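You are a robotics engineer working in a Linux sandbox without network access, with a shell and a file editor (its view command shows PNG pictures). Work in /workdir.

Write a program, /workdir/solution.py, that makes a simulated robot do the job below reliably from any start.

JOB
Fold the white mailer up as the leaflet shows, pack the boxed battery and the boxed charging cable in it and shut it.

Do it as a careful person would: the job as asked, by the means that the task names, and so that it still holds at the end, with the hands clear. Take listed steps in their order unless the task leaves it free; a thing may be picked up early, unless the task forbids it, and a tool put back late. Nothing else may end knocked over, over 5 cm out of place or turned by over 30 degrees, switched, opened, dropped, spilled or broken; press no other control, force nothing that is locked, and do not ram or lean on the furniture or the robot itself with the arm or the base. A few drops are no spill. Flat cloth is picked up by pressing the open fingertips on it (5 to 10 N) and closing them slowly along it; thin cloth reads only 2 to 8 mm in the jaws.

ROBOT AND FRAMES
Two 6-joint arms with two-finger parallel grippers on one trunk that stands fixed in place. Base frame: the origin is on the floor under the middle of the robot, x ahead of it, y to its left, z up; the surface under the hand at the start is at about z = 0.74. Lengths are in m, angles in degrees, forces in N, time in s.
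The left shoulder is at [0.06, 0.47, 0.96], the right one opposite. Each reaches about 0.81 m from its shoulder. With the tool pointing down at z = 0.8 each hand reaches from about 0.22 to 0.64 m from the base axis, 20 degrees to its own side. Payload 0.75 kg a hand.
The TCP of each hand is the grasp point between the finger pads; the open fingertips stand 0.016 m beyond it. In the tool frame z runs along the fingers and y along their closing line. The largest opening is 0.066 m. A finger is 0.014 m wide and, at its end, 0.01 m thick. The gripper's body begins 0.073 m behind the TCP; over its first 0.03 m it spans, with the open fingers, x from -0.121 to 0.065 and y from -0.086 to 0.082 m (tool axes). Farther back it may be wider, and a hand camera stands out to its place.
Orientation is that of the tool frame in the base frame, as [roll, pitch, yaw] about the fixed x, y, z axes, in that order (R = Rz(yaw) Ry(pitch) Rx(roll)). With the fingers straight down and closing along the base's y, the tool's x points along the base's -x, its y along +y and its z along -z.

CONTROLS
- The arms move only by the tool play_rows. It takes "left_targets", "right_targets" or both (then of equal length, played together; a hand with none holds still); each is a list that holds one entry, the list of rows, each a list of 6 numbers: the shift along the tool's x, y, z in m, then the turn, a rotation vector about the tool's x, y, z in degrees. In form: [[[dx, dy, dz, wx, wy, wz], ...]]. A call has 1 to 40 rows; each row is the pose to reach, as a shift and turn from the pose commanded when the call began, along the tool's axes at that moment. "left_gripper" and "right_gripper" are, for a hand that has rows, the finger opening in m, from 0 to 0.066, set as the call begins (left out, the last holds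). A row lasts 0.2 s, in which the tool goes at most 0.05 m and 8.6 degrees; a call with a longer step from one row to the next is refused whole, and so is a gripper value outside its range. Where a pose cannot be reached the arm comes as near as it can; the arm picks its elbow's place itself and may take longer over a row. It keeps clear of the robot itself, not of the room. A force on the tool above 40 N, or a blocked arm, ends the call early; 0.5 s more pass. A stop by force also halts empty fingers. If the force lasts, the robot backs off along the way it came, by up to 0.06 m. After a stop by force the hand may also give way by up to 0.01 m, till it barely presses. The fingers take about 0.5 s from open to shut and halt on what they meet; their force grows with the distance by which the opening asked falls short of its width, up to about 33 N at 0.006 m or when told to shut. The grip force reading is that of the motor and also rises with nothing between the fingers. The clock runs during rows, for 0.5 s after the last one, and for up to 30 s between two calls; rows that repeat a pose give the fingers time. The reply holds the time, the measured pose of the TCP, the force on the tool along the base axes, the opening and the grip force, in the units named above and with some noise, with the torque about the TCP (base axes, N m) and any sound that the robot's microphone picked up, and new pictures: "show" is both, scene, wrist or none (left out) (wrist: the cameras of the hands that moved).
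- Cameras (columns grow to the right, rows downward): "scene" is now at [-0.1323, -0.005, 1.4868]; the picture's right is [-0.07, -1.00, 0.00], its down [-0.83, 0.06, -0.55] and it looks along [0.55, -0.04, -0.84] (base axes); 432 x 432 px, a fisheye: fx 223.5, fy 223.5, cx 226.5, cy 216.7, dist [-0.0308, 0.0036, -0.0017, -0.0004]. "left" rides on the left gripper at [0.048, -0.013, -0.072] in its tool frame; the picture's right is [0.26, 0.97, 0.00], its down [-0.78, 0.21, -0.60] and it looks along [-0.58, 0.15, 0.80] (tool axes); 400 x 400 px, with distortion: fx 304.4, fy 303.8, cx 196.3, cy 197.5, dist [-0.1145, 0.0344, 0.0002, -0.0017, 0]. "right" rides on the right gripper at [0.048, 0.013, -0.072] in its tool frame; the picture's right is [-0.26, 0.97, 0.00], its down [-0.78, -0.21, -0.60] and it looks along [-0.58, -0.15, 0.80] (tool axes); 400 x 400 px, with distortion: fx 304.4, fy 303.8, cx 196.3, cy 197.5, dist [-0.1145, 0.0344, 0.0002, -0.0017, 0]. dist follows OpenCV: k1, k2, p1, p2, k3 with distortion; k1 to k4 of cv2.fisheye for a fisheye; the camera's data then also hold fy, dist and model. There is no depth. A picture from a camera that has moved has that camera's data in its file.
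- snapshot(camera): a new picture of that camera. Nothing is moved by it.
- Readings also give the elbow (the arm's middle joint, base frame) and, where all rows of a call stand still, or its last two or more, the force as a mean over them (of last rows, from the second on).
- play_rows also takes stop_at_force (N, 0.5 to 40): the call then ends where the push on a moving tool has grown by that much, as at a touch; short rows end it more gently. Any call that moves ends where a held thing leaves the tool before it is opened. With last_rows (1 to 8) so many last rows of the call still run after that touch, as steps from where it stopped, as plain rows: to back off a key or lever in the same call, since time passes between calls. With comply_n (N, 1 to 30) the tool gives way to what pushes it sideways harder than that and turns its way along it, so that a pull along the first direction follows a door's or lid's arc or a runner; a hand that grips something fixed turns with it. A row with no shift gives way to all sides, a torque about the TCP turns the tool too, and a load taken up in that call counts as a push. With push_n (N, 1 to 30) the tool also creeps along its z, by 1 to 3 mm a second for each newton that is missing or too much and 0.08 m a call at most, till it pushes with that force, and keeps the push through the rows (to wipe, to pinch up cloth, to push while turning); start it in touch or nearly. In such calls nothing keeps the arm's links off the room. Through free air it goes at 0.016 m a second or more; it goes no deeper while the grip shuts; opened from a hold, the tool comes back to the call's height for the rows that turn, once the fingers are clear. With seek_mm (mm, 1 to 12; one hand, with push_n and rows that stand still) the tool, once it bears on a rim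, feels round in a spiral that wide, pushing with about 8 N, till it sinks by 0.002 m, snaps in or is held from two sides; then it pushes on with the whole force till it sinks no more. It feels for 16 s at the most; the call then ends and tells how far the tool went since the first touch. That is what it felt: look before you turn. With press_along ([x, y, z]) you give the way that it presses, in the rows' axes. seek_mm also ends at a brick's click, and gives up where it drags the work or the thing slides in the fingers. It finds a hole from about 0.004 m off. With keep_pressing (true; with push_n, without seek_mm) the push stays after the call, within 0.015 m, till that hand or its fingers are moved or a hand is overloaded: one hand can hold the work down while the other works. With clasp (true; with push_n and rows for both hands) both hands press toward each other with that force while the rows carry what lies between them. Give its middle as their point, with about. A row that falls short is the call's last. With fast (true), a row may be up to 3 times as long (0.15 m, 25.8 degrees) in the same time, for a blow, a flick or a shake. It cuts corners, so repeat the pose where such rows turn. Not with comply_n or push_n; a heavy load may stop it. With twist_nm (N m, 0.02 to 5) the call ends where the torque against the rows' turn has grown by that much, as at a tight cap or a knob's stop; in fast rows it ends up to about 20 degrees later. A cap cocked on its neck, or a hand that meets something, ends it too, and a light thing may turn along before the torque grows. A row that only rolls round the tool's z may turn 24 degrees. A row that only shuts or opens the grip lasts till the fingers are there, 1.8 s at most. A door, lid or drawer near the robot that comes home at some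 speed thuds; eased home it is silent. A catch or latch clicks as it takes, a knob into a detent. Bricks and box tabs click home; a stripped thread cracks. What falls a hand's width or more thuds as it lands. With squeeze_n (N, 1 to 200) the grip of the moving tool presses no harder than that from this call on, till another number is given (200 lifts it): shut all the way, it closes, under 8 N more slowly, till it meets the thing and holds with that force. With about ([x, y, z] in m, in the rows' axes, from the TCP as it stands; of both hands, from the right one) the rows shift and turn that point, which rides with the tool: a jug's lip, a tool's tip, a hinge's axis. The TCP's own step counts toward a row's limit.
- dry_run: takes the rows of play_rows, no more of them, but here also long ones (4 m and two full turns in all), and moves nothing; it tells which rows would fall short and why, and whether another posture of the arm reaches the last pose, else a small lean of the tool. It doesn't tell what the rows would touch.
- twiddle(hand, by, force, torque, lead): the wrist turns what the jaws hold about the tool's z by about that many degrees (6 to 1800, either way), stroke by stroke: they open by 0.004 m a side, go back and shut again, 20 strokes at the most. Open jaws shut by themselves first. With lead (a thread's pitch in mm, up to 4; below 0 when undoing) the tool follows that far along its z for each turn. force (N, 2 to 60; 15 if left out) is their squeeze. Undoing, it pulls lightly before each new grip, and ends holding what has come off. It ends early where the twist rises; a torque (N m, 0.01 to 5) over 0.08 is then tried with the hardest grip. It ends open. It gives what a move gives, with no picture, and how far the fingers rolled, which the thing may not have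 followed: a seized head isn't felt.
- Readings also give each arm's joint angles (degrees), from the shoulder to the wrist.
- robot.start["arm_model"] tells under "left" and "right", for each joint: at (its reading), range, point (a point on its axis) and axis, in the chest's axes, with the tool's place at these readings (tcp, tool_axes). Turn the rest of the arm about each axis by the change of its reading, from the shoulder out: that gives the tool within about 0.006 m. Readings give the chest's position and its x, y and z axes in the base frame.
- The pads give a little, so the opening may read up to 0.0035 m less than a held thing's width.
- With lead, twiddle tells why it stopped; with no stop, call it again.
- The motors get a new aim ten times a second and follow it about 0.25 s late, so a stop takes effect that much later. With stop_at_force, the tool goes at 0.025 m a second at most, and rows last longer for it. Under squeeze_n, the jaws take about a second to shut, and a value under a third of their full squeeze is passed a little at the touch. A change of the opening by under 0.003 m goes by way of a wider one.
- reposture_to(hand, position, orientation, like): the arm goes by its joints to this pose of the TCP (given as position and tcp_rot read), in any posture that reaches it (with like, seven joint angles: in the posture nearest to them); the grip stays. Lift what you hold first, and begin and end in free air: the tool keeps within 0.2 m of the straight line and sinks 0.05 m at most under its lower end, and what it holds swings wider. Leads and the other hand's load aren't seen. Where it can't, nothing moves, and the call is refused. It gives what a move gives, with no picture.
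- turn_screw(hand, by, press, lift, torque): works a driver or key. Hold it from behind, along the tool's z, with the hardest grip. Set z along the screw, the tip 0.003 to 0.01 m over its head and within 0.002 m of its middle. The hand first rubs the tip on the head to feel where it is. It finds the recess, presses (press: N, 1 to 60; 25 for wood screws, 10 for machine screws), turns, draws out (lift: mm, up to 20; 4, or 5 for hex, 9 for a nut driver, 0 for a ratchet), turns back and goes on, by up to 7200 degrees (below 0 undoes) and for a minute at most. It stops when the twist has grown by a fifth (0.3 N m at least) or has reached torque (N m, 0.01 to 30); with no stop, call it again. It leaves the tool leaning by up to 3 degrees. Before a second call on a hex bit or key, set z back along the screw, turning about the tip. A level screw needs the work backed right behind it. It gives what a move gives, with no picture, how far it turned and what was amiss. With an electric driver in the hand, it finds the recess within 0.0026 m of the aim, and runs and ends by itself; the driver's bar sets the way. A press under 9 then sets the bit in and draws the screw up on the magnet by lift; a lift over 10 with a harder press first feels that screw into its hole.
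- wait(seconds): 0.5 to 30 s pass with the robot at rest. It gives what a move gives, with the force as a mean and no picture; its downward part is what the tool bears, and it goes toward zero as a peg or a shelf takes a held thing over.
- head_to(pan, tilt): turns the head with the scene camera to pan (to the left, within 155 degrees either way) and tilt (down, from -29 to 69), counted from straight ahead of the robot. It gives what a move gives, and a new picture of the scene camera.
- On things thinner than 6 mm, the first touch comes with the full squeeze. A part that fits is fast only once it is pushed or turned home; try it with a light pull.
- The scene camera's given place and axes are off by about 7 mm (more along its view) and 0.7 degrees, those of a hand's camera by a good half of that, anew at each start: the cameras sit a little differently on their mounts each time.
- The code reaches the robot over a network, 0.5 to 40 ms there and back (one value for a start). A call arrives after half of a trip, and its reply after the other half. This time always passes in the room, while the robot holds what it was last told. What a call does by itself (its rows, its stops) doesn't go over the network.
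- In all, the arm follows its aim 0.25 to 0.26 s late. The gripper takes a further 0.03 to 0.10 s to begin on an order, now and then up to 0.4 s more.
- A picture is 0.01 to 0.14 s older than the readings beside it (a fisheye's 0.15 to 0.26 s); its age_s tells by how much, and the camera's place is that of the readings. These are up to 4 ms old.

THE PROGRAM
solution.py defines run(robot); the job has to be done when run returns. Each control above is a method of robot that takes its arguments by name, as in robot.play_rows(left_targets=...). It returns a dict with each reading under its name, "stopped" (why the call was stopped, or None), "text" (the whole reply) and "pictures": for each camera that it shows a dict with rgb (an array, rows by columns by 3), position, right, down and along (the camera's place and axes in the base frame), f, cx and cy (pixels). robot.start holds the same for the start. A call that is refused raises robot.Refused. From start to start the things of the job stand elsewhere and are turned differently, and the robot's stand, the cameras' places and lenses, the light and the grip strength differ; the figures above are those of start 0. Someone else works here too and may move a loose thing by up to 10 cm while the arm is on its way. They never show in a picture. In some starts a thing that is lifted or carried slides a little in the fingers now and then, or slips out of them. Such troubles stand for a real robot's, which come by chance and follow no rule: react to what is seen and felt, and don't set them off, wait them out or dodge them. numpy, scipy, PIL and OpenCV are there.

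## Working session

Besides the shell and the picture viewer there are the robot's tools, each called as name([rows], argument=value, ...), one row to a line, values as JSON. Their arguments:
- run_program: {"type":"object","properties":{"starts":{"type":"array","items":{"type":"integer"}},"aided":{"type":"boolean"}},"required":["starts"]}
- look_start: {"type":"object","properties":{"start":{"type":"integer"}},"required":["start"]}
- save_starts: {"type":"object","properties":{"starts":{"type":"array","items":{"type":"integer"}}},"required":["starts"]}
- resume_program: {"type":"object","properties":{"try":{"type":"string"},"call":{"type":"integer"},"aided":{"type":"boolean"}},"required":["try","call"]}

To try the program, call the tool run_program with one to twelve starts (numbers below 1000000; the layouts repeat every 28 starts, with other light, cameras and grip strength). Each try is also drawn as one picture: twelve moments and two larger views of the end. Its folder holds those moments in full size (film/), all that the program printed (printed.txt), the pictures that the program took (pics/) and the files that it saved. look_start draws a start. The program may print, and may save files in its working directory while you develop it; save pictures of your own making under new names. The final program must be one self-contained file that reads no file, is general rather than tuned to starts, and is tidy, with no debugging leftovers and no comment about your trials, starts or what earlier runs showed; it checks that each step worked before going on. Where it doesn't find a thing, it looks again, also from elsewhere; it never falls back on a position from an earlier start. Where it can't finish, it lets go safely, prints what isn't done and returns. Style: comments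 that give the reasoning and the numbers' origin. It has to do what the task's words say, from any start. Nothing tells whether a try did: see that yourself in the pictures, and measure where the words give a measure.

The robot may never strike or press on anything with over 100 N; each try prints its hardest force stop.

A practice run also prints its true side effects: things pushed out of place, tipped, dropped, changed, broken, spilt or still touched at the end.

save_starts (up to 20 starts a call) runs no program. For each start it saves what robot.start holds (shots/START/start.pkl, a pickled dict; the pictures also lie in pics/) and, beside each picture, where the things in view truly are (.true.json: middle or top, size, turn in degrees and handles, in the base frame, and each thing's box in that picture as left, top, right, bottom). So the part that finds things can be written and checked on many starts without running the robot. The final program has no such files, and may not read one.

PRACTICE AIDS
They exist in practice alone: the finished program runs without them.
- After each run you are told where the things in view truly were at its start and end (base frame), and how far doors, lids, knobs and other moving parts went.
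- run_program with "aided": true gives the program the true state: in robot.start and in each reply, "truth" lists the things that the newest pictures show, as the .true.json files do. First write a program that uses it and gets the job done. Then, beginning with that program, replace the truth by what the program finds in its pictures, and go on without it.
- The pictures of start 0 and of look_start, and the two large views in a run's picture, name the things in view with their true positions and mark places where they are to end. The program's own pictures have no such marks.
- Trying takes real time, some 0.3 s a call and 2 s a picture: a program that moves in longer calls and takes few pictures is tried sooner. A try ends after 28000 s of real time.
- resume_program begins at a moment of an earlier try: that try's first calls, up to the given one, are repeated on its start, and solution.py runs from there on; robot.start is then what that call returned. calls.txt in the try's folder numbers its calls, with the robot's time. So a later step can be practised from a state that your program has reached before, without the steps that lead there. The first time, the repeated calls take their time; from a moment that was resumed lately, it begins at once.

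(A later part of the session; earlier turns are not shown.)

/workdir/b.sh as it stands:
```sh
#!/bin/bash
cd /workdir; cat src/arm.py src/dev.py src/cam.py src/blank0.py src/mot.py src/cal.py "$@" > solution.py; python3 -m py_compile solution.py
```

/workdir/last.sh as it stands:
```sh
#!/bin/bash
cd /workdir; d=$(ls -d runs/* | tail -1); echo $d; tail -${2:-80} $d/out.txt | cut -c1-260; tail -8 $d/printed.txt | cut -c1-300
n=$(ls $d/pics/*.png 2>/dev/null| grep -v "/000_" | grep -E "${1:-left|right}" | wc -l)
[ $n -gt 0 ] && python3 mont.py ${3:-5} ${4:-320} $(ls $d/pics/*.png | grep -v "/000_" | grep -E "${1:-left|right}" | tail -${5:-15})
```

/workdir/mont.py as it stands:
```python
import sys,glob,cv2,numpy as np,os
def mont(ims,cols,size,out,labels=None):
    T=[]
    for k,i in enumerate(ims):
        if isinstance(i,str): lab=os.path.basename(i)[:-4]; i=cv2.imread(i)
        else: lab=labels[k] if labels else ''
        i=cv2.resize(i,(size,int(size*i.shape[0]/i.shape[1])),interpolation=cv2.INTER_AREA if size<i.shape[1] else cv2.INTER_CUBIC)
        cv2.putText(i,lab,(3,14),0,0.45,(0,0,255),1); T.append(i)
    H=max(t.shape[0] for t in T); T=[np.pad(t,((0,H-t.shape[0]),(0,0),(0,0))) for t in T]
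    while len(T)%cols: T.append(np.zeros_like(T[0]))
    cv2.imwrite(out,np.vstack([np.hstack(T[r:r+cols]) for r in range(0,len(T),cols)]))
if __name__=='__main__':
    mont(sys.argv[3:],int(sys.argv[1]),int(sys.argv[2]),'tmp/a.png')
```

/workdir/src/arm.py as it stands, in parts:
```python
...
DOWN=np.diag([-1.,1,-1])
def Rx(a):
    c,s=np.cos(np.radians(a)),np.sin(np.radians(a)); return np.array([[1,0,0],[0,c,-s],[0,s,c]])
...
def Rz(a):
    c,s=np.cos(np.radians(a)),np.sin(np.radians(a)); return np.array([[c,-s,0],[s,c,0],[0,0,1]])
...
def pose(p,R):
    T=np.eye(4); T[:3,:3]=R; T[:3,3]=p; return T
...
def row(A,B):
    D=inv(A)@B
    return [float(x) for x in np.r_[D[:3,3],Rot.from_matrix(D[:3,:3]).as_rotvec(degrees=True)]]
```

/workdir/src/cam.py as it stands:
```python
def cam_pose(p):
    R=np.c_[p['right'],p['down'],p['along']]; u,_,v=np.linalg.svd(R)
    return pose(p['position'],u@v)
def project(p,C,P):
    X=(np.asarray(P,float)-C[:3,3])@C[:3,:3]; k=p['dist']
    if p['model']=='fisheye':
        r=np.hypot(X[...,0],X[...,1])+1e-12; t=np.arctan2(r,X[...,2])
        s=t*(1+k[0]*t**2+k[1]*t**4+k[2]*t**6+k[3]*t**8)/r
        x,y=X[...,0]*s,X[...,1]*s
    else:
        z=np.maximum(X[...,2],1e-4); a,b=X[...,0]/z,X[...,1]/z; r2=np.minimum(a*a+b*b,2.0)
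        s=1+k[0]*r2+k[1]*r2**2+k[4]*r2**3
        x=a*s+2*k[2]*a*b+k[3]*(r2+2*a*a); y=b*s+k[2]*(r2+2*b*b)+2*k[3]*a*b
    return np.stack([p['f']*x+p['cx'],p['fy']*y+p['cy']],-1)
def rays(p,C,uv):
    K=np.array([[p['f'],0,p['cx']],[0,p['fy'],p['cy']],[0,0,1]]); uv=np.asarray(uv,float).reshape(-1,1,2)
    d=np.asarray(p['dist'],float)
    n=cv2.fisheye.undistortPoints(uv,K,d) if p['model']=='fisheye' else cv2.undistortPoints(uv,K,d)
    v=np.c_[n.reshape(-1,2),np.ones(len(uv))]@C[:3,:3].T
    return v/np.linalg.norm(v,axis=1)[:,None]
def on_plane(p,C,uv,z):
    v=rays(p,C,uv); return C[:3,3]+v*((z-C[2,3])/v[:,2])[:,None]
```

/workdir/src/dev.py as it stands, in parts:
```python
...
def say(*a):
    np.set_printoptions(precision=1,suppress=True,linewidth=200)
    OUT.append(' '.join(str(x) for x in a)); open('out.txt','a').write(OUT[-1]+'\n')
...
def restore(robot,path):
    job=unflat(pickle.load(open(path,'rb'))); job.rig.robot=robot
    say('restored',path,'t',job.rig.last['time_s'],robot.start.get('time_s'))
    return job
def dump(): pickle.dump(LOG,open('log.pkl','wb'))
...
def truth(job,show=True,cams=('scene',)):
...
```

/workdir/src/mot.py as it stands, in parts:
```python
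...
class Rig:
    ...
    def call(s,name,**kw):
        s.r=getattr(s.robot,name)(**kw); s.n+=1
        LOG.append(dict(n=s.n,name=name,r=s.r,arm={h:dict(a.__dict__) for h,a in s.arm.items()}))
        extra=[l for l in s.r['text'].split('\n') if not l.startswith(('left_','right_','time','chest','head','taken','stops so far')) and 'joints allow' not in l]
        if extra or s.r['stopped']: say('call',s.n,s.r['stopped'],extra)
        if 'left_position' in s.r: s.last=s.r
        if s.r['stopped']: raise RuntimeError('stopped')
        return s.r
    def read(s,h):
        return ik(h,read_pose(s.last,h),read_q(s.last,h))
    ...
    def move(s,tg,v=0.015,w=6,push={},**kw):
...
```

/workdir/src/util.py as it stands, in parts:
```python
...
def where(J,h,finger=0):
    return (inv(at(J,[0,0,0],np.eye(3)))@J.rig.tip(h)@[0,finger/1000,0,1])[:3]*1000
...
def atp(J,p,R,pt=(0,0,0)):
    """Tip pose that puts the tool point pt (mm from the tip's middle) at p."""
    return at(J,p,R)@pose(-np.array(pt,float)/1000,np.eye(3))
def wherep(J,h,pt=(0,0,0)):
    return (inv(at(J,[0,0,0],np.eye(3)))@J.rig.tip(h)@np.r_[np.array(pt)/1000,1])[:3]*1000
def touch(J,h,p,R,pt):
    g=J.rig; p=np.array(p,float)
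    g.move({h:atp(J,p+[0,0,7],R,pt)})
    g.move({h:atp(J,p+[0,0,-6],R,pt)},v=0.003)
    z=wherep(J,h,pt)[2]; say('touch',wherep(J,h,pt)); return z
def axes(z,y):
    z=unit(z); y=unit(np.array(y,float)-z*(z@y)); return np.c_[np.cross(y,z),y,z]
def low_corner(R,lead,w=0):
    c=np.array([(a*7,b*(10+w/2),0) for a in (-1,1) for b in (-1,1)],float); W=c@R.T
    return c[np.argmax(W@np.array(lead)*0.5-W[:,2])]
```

View /workdir/tmp/a.png

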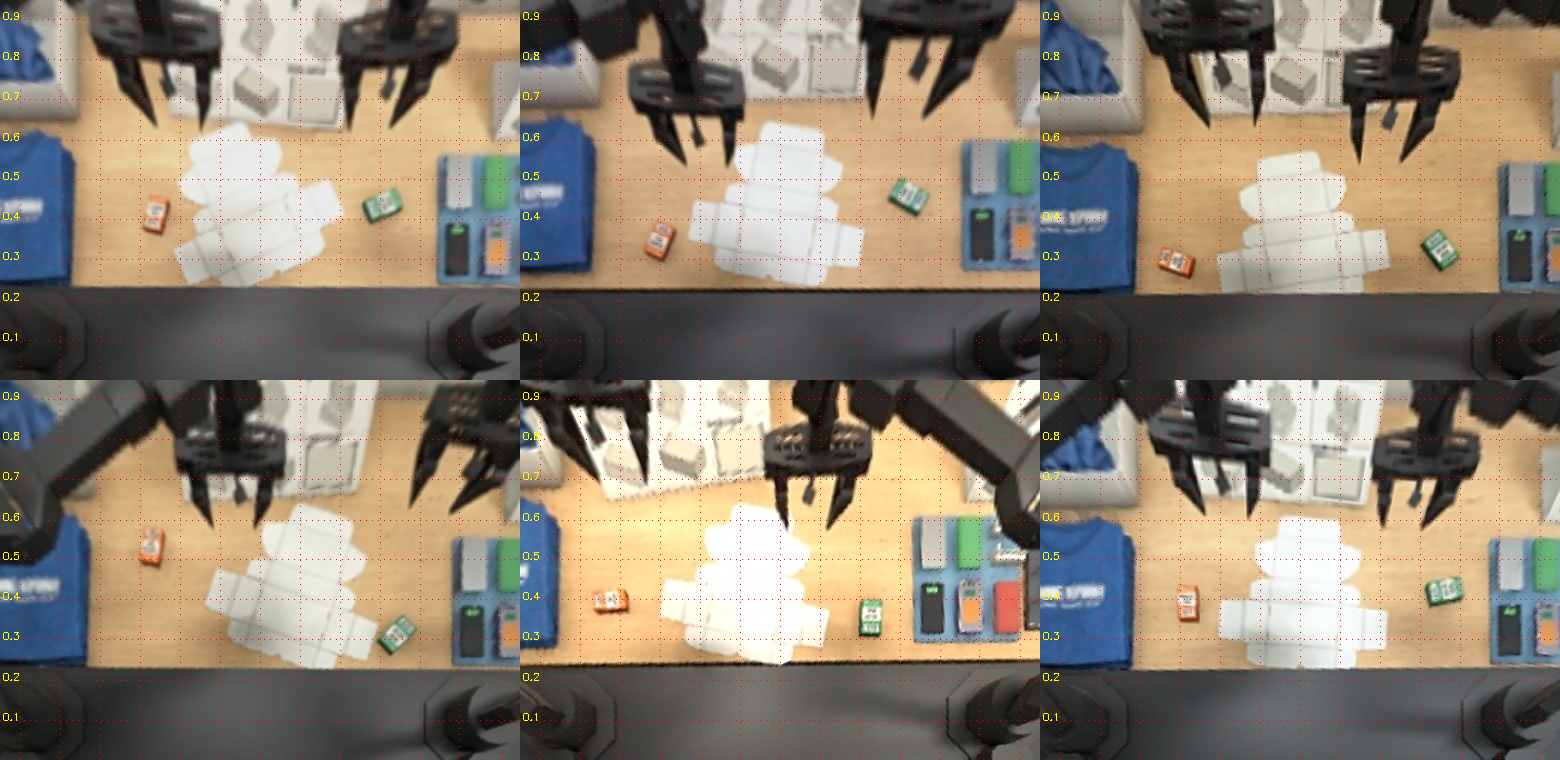

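```bash
cd /workdir; cat >> src/util.py <<'E'
def run(robot):
    try: main(robot)
    except Exception as e:
        import traceback; say(traceback.format_exc()[-700:])
    finally: dump()
E
cat > src/e10.py <<'E'
def main(robot):
    J=restore(robot,'/workdir/runs/013_start2/ck_lift.pkl'); g=J.rig; J.box=J.box+[0.001,0,0]
    RL=Rx(-4)@axes([0.3,0,-1],[0,1,0]); pt=low_corner(RL,[0,1,0]); X=-45; z=-2.2
    a=g.arm['left']
    for name,R in (('bar',DOWN@Rz(-90)),('housing',DOWN@Rz(179)),('small',DOWN)):
        for y in (0.05,0.2):
            for zz in (0.74,0.755,0.77,0.79,0.81):
                lo,hi=0.15,0.36
                for it in range(7):
                    x=(lo+hi)/2; T=pose([x,y,zz+0.016],R)
                    t=robot.dry_run(left_targets=[[row(a.cmd,pose([0.34,y,0.85],R)),row(a.cmd,pose([0.34,y,zz+0.016],R)),row(a.cmd,T)]])['text']
                    if 'body' in t: lo=x
                    else: hi=x
                say(name,y,zz,round(hi,3))
    say(t[:400])
    def mv(y,zz,v=0.008,t=True,R=RL,**k):
        g.move({'left':atp(J,[X,y,zz+z],R,pt)},v=v,**k)
    def arc(aa,r,R=RL,t=True,p=pt):
        g.move({'left':[atp(J,[X,-53.6-r*np.cos(np.radians(a)),r*np.sin(np.radians(a))+z],R,p) for a in aa]},v=0.008)
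        if t: say(aa[-1],r,wherep(J,'left',p)-[0,0,z]); truth(J,cams=('scene','left'))
    mv(-116,6); mv(-110,4)
    arc([10,20,30,40],54,t=0); arc([50,60],51,t=0); arc([70,80,90,100,110,120],46)
    g.call('wait',seconds=7); arc([100,80,60,45],48)
    # reverse: from inside
    pb=pt*[1,-1,1]
    mv(-88,75); mv(-40,75); mv(-40,35)
    for lo in (45,25,8):
        arc(list(range(80,lo,-10))+[lo],45,p=pb); g.call('wait',seconds=7)
        arc(list(range(lo,90,10)),45,p=pb)
E
./b.sh src/util.py src/e10.py
```

```text
(no output)
```

resume_program(try="runs/013_start2", call=42, aided=true)

```text
start 2: the program ran to its end; ended at 164 s after 245 calls; force stops 0; side effects: spares box is still touched; picture: runs/017_start2/film.png
truly, at the start (base frame, m): white mailer middle [0.365, 0.01, 0.741], turned -100.0 degrees; boxed battery middle [0.45, -0.31, 0.748], turned -30.0 degrees; white mailer inside top [0.369, 0.009, 0.742], turned -100.0 degrees; boxed charging cable middle [0.344, 0.289, 0.749], turned 66.0 degrees; white mailer left front ear middle [0.304, 0.134, 0.741], turned to -0.0 degrees (shut 90.0, open 0.0); white mailer left outer wall middle [0.385, 0.128, 0.741], turned to -0.0 degrees (shut 90.0, open 0.0); white mailer left wall top middle [0.391, 0.159, 0.741], turned to 0.0 degrees (shut 90.0, open 0.0); white mailer left inner wall middle [0.396, 0.189, 0.741], turned to 0.0 degrees (shut 90.0, open 0.0); white mailer front wall middle [0.284, 0.024, 0.741], turned to 0.0 degrees (shut 90.0, open 0.0); white mailer left back ear middle [0.464, 0.107, 0.741], turned to 0.0 degrees (shut 90.0, open 0.0); white mailer back wall middle [0.447, -0.004, 0.741], turned to -0.0 degrees (shut 90.0, open 0.0); white mailer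 left lid wing middle [0.546, 0.085, 0.741], turned to 0.0 degrees (shut 90.0, open 0.0); white mailer right front ear middle [0.267, -0.087, 0.741], turned to -0.0 degrees (shut 90.0, open 0.0); white mailer right outer wall middle [0.345, -0.108, 0.741], turned to -0.0 degrees (shut 90.0, open 0.0); white mailer right inner wall middle [0.335, -0.17, 0.741], turned to 0.0 degrees (shut 90.0, open 0.0); white mailer right wall top middle [0.34, -0.139, 0.741], turned to 0.0 degrees (shut 90.0, open 0.0)
truly, at the end (base frame, m): white mailer middle [0.368, 0.012, 0.741], turned -100.0 degrees; boxed battery middle [0.45, -0.31, 0.748], turned -30.0 degrees; white mailer inside top [0.372, 0.011, 0.742], turned -100.0 degrees; boxed charging cable middle [0.344, 0.289, 0.749], turned 66.0 degrees; white mailer back wall middle [0.45, -0.002, 0.741], turned to 0.1 degrees (shut 90.0, open 0.0); white mailer front wall middle [0.29, 0.025, 0.753], turned to 23.8 degrees (shut 90.0, open 0.0); white mailer right back ear middle [0.429, -0.112, 0.741], turned to 0.1 degrees (shut 90.0, open 0.0); white mailer right outer wall middle [0.348, -0.106, 0.741], turned to 0.1 degrees (shut 90.0, open 0.0); white mailer left front ear middle [0.309, 0.135, 0.752], turned to -0.0 degrees (shut 90.0, open 0.0); white mailer left outer wall middle [0.388, 0.13, 0.741], turned to 0.0 degrees (shut 90.0, open 0.0); white mailer lid middle [0.53, -0.015, 0.741], turned to -0.1 degrees (shut 90.0, open 0.0); white mailer right front ear middle [0.272, -0.085, 0.752], turned to -0.0 degrees (shut 90.0, open 0.0); white mailer right inner wall middle [0.338, -0.168, 0.741], turned to -0.0 degrees (shut 90.0, open 0.0); white mailer left inner wall middle [0.398, 0.191, 0.741], turned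 to -0.0 degrees (shut 90.0, open 0.0); white mailer tuck flap middle [0.607, -0.028, 0.741], turned to 0.0 degrees (shut 90.0, open 0.0); mailer leaflet middle [0.788, 0.01, 0.873], turned -89.0 degrees
truly, parts that move: white mailer left front ear turns from 90 (shut) to 0 (open) degrees: -0 at the start, -0 to -0 on the way, -0 at the end; white mailer left outer wall turns from 90 (shut) to 0 (open) degrees: -0 at the start, -0 to -0 on the way, 0 at the end; white mailer left wall top turns from 90 (shut) to 0 (open) degrees: 0 at the start, 0 to 0 on the way, 0 at the end; white mailer left inner wall turns from 90 (shut) to 0 (open) degrees: 0 at the start, 0 to 0 on the way, -0 at the end; white mailer front wall turns from 90 (shut) to 0 (open) degrees: 0 at the start, 0 to 117.7 on the way, 23.8 at the end; white mailer left back ear turns from 90 (shut) to 0 (open) degrees: 0 at the start, 0 to 0 on the way, 0 at the end; white mailer back wall turns from 90 (shut) to 0 (open) degrees: -0 at the start, -0 to 0.4 on the way, 0.1 at the end; white mailer left lid wing turns from 90 (shut) to 0 (open) degrees: 0 at the start, 0 to 0 on the way, -0 at the end
```

```bash
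cd /workdir; ./last.sh scene 80 4 300 12
```

```text
runs/017_start2
restored /workdir/runs/013_start2/ck_lift.pkl t 101.7 101.7
bar 0.05 0.74 0.152
bar 0.05 0.755 0.152
bar 0.05 0.77 0.152
bar 0.05 0.79 0.152
bar 0.05 0.81 0.152
bar 0.2 0.74 0.152
bar 0.2 0.755 0.152
bar 0.2 0.77 0.152
bar 0.2 0.79 0.152
bar 0.2 0.81 0.152
housing 0.05 0.74 0.207
housing 0.05 0.755 0.203
housing 0.05 0.77 0.203
housing 0.05 0.79 0.196
housing 0.05 0.81 0.183
housing 0.2 0.74 0.207
housing 0.2 0.755 0.203
housing 0.2 0.77 0.203
housing 0.2 0.79 0.196
housing 0.2 0.81 0.183
small 0.05 0.74 0.235
small 0.05 0.755 0.201
small 0.05 0.77 0.201
small 0.05 0.79 0.189
small 0.05 0.81 0.183
small 0.2 0.74 0.235
small 0.2 0.755 0.201
small 0.2 0.77 0.201
small 0.2 0.79 0.189
small 0.2 0.81 0.183
left hand would fall short: row 3 (row 3: the arm would meet the robot's body; short by 0.004 m and 0.0 degrees; no clear posture reaches the last pose from here)
120 46 [-43.5 -31.3  43.4]
  T 49 [0.367, 0.011, 0.741] -99.0 0 fw=116
45 48 [-43.8 -86.1  35.5]
  T 53 [0.368, 0.011, 0.741] -100.0 0 fw=68
45 45 [-44.6 -85.   32.7]
  T 59 [0.368, 0.011, 0.741] -100.0 0 fw=44
85 45 [-46.  -57.5  45.7]
  T 63 [0.368, 0.012, 0.741] -100.0 0 fw=54
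25 45 [-44.2 -93.1  21. ]
  T 66 [0.368, 0.012, 0.741] -100.0 0 fw=25
85 45 [-46.5 -56.6  45.6]
  T 70 [0.368, 0.012, 0.741] -100.0 0 fw=40
8 45 [-43.9 -96.8   8.7]
  T 73 [0.368, 0.012, 0.741] -100.0 0 fw=9
88 45 [-45.1 -54.1  46.2]
  T 77 [0.368, 0.012, 0.741] -100.0 0 fw=24
```

```bash
cd /workdir
mkdir -p n; cat > n/geo.py <<'E'
import cv2
import numpy as np
from scipy.optimize import least_squares
from scipy.spatial import ConvexHull
from scipy.spatial.transform import Rotation

LEFT, RIGHT = -1, 1
HANDS = (LEFT, RIGHT)
NAME = {LEFT: 'left', RIGHT: 'right'}
TABLE = 740.0
X, Y, Z = np.eye(3)


def sin(a):
    return np.sin(np.radians(a))


def cos(a):
    return np.cos(np.radians(a))


def unit(v):
    return np.asarray(v, float) / np.linalg.norm(v)


def turn(vector):
    """Rotation matrix of a rotation vector in degrees."""
    return cv2.Rodrigues(np.radians(np.asarray(vector, float)))[0]


def turn_of(R):
    return np.degrees(Rotation.from_matrix(R).as_rotvec())


def pose(p=(0, 0, 0), R=np.eye(3)):
    T = np.eye(4)
    T[:3, :3], T[:3, 3] = R, p
    return T


def inv(T):
    return pose(-T[:3, :3].T @ T[:3, 3], T[:3, :3].T)


def apply(T, P):
    return np.asarray(P, float) @ T[:3, :3].T + T[:3, 3]


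def twist(x):
    return pose(x[:3], turn(x[3:]))


def between(A, B, t):
    return pose(A[:3, 3] + (B[:3, 3] - A[:3, 3]) * t, A[:3, :3] @ turn(turn_of(A[:3, :3].T @ B[:3, :3]) * t))


def gap(A, B):
    c = (np.trace(A[:3, :3].T @ B[:3, :3]) - 1) / 2
    return np.linalg.norm(A[:3, 3] - B[:3, 3]), np.degrees(np.arccos(np.clip(c, -1, 1)))


def shifted(T, d):
    return pose(T[:3, 3] + d, T[:3, :3])


def wrap(a, period=360):
    return (a + period / 2) % period - period / 2


# ---------------------------------------------------------------- arms
UPPER_ARM, FOREARM, HAND, TCP = np.array([60., 0, 300]), 300., 216., pose([0, 0, -16])
DOWN = np.diag([-1., 1, -1])


def shoulder(h):
    return np.array([60., -470 * h, 960])


def links(h, q):
    R = turn(Z * h * q[0]) @ turn(Y * q[1])
    elbow = shoulder(h) + R @ UPPER_ARM
    R = R @ turn(Y * q[2])
    wrist = elbow + R[:, 2] * FOREARM
    R = R @ turn(Z * h * q[3]) @ turn(Y * q[4]) @ turn(Z * h * q[5])
    return elbow, wrist, pose(wrist + R[:, 2] * HAND, R)


def fk(h, q):
    return links(h, q)[2]


def ik(h, T):
    w = T[:3, 3] - T[:3, 2] * HAND - shoulder(h)
    upper, kink = np.linalg.norm(UPPER_ARM), np.arctan2(UPPER_ARM[0], UPPER_ARM[2])
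    bend = np.arccos(np.clip((w @ w - upper ** 2 - FOREARM ** 2) / (2 * upper * FOREARM), -1, 1))
    waist = np.degrees(np.arctan2(w[1], w[0]))
    lift = np.degrees(np.arctan2(np.hypot(w[0], w[1]), w[2]) - kink
                      - np.arctan2(FOREARM * np.sin(bend), upper + FOREARM * np.cos(bend)))
    elbow = np.degrees(bend + kink)
    M = (turn(Z * waist) @ turn(Y * (lift + elbow))).T @ T[:3, :3]
    roll, pitch, spin = np.degrees([np.arctan2(M[1, 2], M[0, 2]), np.arccos(np.clip(M[2, 2], -1, 1)),
                                    np.arctan2(M[2, 1], -M[2, 0])])
    return np.array([h * waist, lift, elbow, h * roll, pitch, h * spin])


def joint_room(q):
    """Degrees left to the nearest joint limit, to the stretched elbow and to the straight wrist."""
    return min(68 - q[1], q[2] - 18, 165 - q[2], 165 - abs(q[3]), q[4] - 12, 123 - q[4], 172 - abs(q[5]))


def tilt(h, side, back, spin):
    """Orientation of hand h in the mailer's frame, the left one being the right one's mirror image.
    Upright, its bulky camera housing points to azimuth spin (0: own side, 90: lid); then the
    hand leans by `side` degrees to its own side and by `back` degrees toward the lid."""
    return turn([-back, h * side, 0]) @ turn(Z * (spin if h == RIGHT else 180 - spin)) @ DOWN


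class Solid:
    """A convex part of the gripper."""

    def __init__(self, corners):
        self.corners = np.array(corners, float)
        self.planes = np.unique(ConvexHull(self.corners).equations.round(6), axis=0)

    @classmethod
    def block(cls, xs, ys, depths):
        return cls([(x, y, -d) for x in xs for y in ys for d in depths])

    def distance(self, P):
        return (P @ self.planes[:, :3].T + self.planes[:, 3]).max(1)


def finger_solid(sections):
    return Solid([(s * half, y, -depth) for depth, half, thick in sections for s in (-1, 1) for y in (0, thick)])


FINGERTIP = Solid.block((-7, 7), (0, 10), (0, 20))
FINGER = finger_solid([(20, 12, 10), (64, 28, 29), (86, 28, 38)])
BODY = [Solid.block((-30, 30), (-84, 84), (88, 119)),
        Solid.block((-121, 0), (-23, 23), (97, 152)),
        Solid.block((0, 65), (-27, 27), (77, 110)),
        Solid.block((-33, 33), (-40, 40), (119, 240))]


def hand_distance(T, opening, P):
    """Distances of the points P from the fingertips, the rest of the fingers and the body of a hand at T."""
    L = apply(inv(T), P)
    F = np.c_[L[:, 0], abs(L[:, 1]) - opening / 2, L[:, 2]]
    return FINGERTIP.distance(F), FINGER.distance(F), np.min([b.distance(L) for b in BODY], 0)


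def solid_points(solid):
    c = solid.corners
    pairs = [(a, b) for i, a in enumerate(c) for b in c[:i]]
    return np.unique(np.round([a + (b - a) * t for a, b in pairs for t in (0, .25, .5, .75, 1)]), axis=0)


FINGER_POINTS = np.r_[FINGERTIP.corners, solid_points(FINGER)[::3], FINGER.corners]
BODY_POINTS = np.concatenate([solid_points(b) for b in BODY])


def hand_points(T, opening):
    F = FINGER_POINTS + Y * opening / 2
    return apply(T, np.r_[F, F * [1, -1, 1]]), apply(T, BODY_POINTS)


# ---------------------------------------------------------------- mailer
CARD = 1.8


def mirrored(half):
    return half + [(-x, y) for x, y in half[::-1]]


def make_panels():
    """name: (parent, point on the hinge, direction away from the hinge, outline in the flat blank)"""
    panels = {
        'floor': (None, (0, 0), (0, 1), mirrored([(90.7, -53.6), (90.7, 53.6)])),
        'front': ('floor', (0, -53.6), (0, -1),
                  mirrored([(4, -101.4), (9.5, -106), (11, -111.6), (88.4, -111.6), (88.4, -53.6)])),
        'back': ('floor', (0, 53.6), (0, 1), mirrored([(88.4, 53.6), (88.4, 111.6)])),
        'lid': ('back', (0, 111.6), (0, 1), mirrored([(82.3, 111.6), (82.3, 215.5)])),
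        'tuck': ('lid', (0, 215.5), (0, 1),
                 mirrored([(79.3, 215.5), (79.3, 248.5), (77.8, 256), (73.5, 262.7), (67, 267), (59.3, 268.5)]))}
    ear = [(88.4, 55.6), (137, 58.5), (137, 94.8), (112.5, 108.8), (88.4, 110.3)]
    for s in HANDS:
        for name, parent, x0, outline in (
                ('front ear', 'front', 88.4, [(x, -y) for x, y in ear]),
                ('back ear', 'back', 88.4, ear),
                ('wing', 'lid', 82.3, [(82.3, 113), (100, 119.5), (108, 126), (117, 136.5), (131.3, 158),
                                       (131.3, 195), (82.3, 212.5)]),
                ('outer', 'floor', 90.7, [(90.7, -54.8), (148.8, -54.8), (148.8, 54.8), (90.7, 54.8)]),
                ('top', ('outer', s), 148.8, [(148.8, -51.8), (153.6, -51.8), (153.6, 51.8), (148.8, 51.8)]),
                ('inner', ('top', s), 153.6, [(153.6, -51.8), (210, -48.8), (210, 48.8), (153.6, 51.8)])):
            panels[name, s] = (parent, (s * x0, 0), (s, 0), [(s * x, y) for x, y in outline])
    return {name: (parent, np.r_[at, CARD / 2], np.r_[away, 0.], np.array([(x, y, CARD / 2) for x, y in outline]))
            for name, (parent, at, away, outline) in panels.items()}


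def spread(outline, step):
    """Points along an outline and on a grid inside it."""
    rim = [a + (b - a) * t for a, b in zip(outline, np.roll(outline, -1, 0))
           for t in np.linspace(0, 1, int(np.linalg.norm(b - a) / step * 1.5) + 1, endpoint=False)]
    low, high = outline.min(0), outline.max(0)
    grid = [(x, y, low[2]) for x in np.arange(low[0] + step, high[0], step) for y in np.arange(low[1] + step, high[1], step)
            if cv2.pointPolygonTest(outline[:, :2].astype(np.float32), (x, y), False) > 0]
    return np.array(rim + grid)


PANELS = make_panels()
PANEL_POINTS = {name: spread(panel[3], 11) for name, panel in PANELS.items()}


def frames(folds):
    """Where each panel of the flat blank has gone at these fold angles."""
    out = {}
    for name, (parent, at, away, _) in PANELS.items():
        R = turn(np.cross(away, Z) * folds.get(name, 0))
        out[name] = out[parent] @ pose(at - R @ at, R) if parent else np.eye(4)
    return out


def mailer_pose(place):
    return pose([place[0], place[1], TABLE], turn(Z * place[2]))


def on_panel(folds, name, x, y):
    """A point of a panel's outside, given in the flat blank, and the panel's inward normal."""
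    T = frames(folds)[name]
    return apply(T, [x, y, 0]), T[:3, 2]


def tip_reach(R, direction, opening=0):
    """How far the fingertips stand out from their middle in a direction."""
    d = R.T @ direction
    return 7 * abs(d[0]) + (10 + opening / 2) * abs(d[1])


def pushing(folds, name, x, y, R):
    """Pose in which the shut fingertips touch a panel's outside about this point."""
    p, n = on_panel(folds, name, x, y)
    return pose(p - n * tip_reach(R, n), R)
E
cat > design.py <<'E'
exec(open('/workdir/n/geo.py').read())
np.set_printoptions(precision=1,suppress=True,linewidth=200)
from scipy.optimize import differential_evolution
PLACE=(345,0,-90)
def cloud(folds):
    F=frames(folds); return {n:apply(F[n],P) for n,P in PANEL_POINTS.items()}
class State:
    """one moment: folds, and which panels each hand's tip may touch"""
    def __init__(s,folds,touch={},near={}):
        s.folds=folds; c=cloud(folds); s.P=np.concatenate(list(c.values()))
        s.names=[n for n in c for _ in c[n]]
        s.touch={h:np.array([n in touch.get(h,()) for n in s.names]) for h in HANDS}
        s.near={h:np.array([n in near.get(h,()) for n in s.names]) for h in HANDS}
        s.up=s.P[:,2]>4
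def margins(st,hands,place=PLACE):
    """hands: {h:(T,opening)} in box frame -> dict of margins, 1 = just enough"""
    B=mailer_pose(place); m={}; pts={}
    for h,(T,w) in hands.items():
        n=NAME[h][0]; q=ik(h,B@T); m[n+'q']=joint_room(q)/10
        t,f,b=hand_distance(T,w,st.P); tc=st.touch[h]; nr=st.near[h]; o=st.up&~tc&~nr
        if o.any():
            for k,d,need in (('tip',t,6),('fing',f,7),('body',b,12)):
                i=np.argmin(np.where(o,d,999)); m[f'{n}{k}:{st.names[i]}']=d[i]/need
        if (tc&st.up).any(): m[n+'fing*']=(f[tc&st.up].min()+3)/5; m[n+'body*']=b[tc&st.up].min()/10
        if (nr&st.up).any(): m[n+'body+']=b[nr&st.up].min()/10
        F,Bd=hand_points(T,w); pts[h]=np.r_[F,Bd]
        m[n+'table']=Bd[:,2].min()/28; m[n+'ftable']=(F[np.r_[0:len(F)]%len(FINGER_POINTS)>=8,2].min()+2)/6
        W=apply(B,pts[h]); m[n+'plat']=np.maximum(W[:,0]-172,W[:,2]-826).min()/8
        m[n+'leaf']=(635+np.clip(W[:,2]-740,0,300)*0.3-W[:,0]).min()/20
    if len(hands)==2:
        m['hands']=min(min(d.min() for d in hand_distance(hands[h][0],hands[h][1],pts[-h])) for h in HANDS)/20
    return m
def score(seq,places=(PLACE,),show=False):
    allm=[]
    for i,(st,hands) in enumerate(seq):
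        for pl in places: allm+=[(v,k,i) for k,v in margins(st,hands,pl).items()]
    v=np.array([a[0] for a in allm])
    if show:
        seen=set(); out=[]
        for a in sorted(allm,key=lambda a:a[0]):
            if a[1] not in seen and a[0]<2.2: seen.add(a[1]); out.append(f'{a[1]}@{a[2]}={a[0]:.1f}')
        print('  ',' '.join(out[:9]))
    return -np.log(np.exp(-3*np.clip(v,-20,9)).sum())/3
def optimise(build,bounds,n=2500,seed=0,pen=None,x0=None):
    lo,hi=np.array(bounds,float).T; rng=np.random.default_rng(seed)
    f=lambda x:score(build(x))-(pen(x) if pen else 0)
    k=30; pop=lo+(hi-lo)*rng.random((k*3,len(lo)))
    if x0 is not None: pop[0]=x0
    val=np.array([f(x) for x in pop]); i=np.argsort(-val)[:k]; pop,val=pop[i],val[i]
    for it in range(n):
        j=it%k; a,b=rng.choice(k,2,replace=False); best=pop[np.argsort(-val)[rng.integers(6)]]
        x=pop[j]+rng.uniform(.4,.9)*(best-pop[j]+pop[a]-pop[b]); x=np.clip(np.where(rng.random(len(x))<.85,x,pop[j]),lo,hi)
        v=f(x)
        if v>val[j]: pop[j],val[j]=x,v
    x=pop[val.argmax()].round(); print('best',round(val.max(),2),[int(v) for v in x]); score(build(x),show=True); return x
def draw(seq,path='/workdir/tmp/a.png',views=((-60,30),(0,0),(90,0)),size=260):
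    rows=[]
    for az,el in views:
        V=turn(X*(-90+el))@turn(Z*az); row=[]
        for st,hands in seq:
            im=np.full((size,size,3),255,np.uint8); polys=[]; F=frames(st.folds)
            for n,p in PANELS.items(): polys.append((apply(F[n],p[3]),(200,225,235)))
            for h,(T,w) in hands.items():
                cs=[b.corners for b in BODY]+[(s.corners+Y*w/2)*[1,k,1] for s in (FINGERTIP,FINGER) for k in (1,-1)]
                for c in cs:
                    c=apply(T,c); hull=cv2.convexHull((c@V.T)[:,:2].astype(np.float32),returnPoints=False)[:,0]
                    polys.append((c[hull],(120,120,220) if h==RIGHT else (220,150,120)))
            for P,col in sorted(polys,key=lambda p:(p[0]@V.T)[:,2].mean()-(500 if p[0][:,2].max()<4 else 0)):
                uv=(((P-[0,20,80])@V.T)[:,:2]*[1,-1]*size/460+size/2).round().astype(np.int32)
                cv2.fillPoly(im,[uv],col); cv2.polylines(im,[uv],True,(0,0,0))
            row.append(im)
        rows.append(np.hstack(row))
    cv2.imwrite(path,np.vstack(rows))
E
cat > tmp/d1.py <<'E'
exec(open('design.py').read())
import time
# front wall: left pushes, right holds
ang=(5,40,70,100,125,150)
S=[State({'front':a},{LEFT:['front'],RIGHT:['floor','back']},{LEFT:['front'] if a<80 else []}) for a in ang]
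def hold(h,x,y,lean,az,w):
    # jaws level, leaning toward azimuth az; housing away from the lean
    return pose([h*x,y,CARD+7*abs(sin(lean))],tilt(h,lean*cos(az),lean*sin(az),az+180)),w
def build(x):
    H=hold(RIGHT,x[0],x[1],x[2],x[3],66); seq=[]
    for a,st in zip(ang,S):
        t=np.clip((a-70)/80,0,1)
        R=tilt(LEFT,x[4]+(x[6]-x[4])*t,5+(x[7]-5)*t,x[5])
        seq.append((st,{RIGHT:H,LEFT:(pushing(st.folds,'front',-x[8],-53.6-46,R),0)}))
    return seq
t=time.time()
x=optimise(build,[(0,55),(10,25),(0,40),(-60,90),(0,15),(178,182),(0,45),(-30,20),(25,50)],n=600)
print(time.time()-t); draw(build(x))
E
python3 tmp/d1.py
```

```text
best 0.12 [55, 25, 34, 57, 6, 182, 12, -29, 36]
   rfing:('front ear', 1)@5=1.0 hands@4=1.0 lplat@0=1.0 rtable@0=1.2 rq@0=1.2 lfing*@2=1.4 rtip:('front ear', 1)@5=1.5 lq@5=1.6 ltable@5=2.0
33.81458592414856
```

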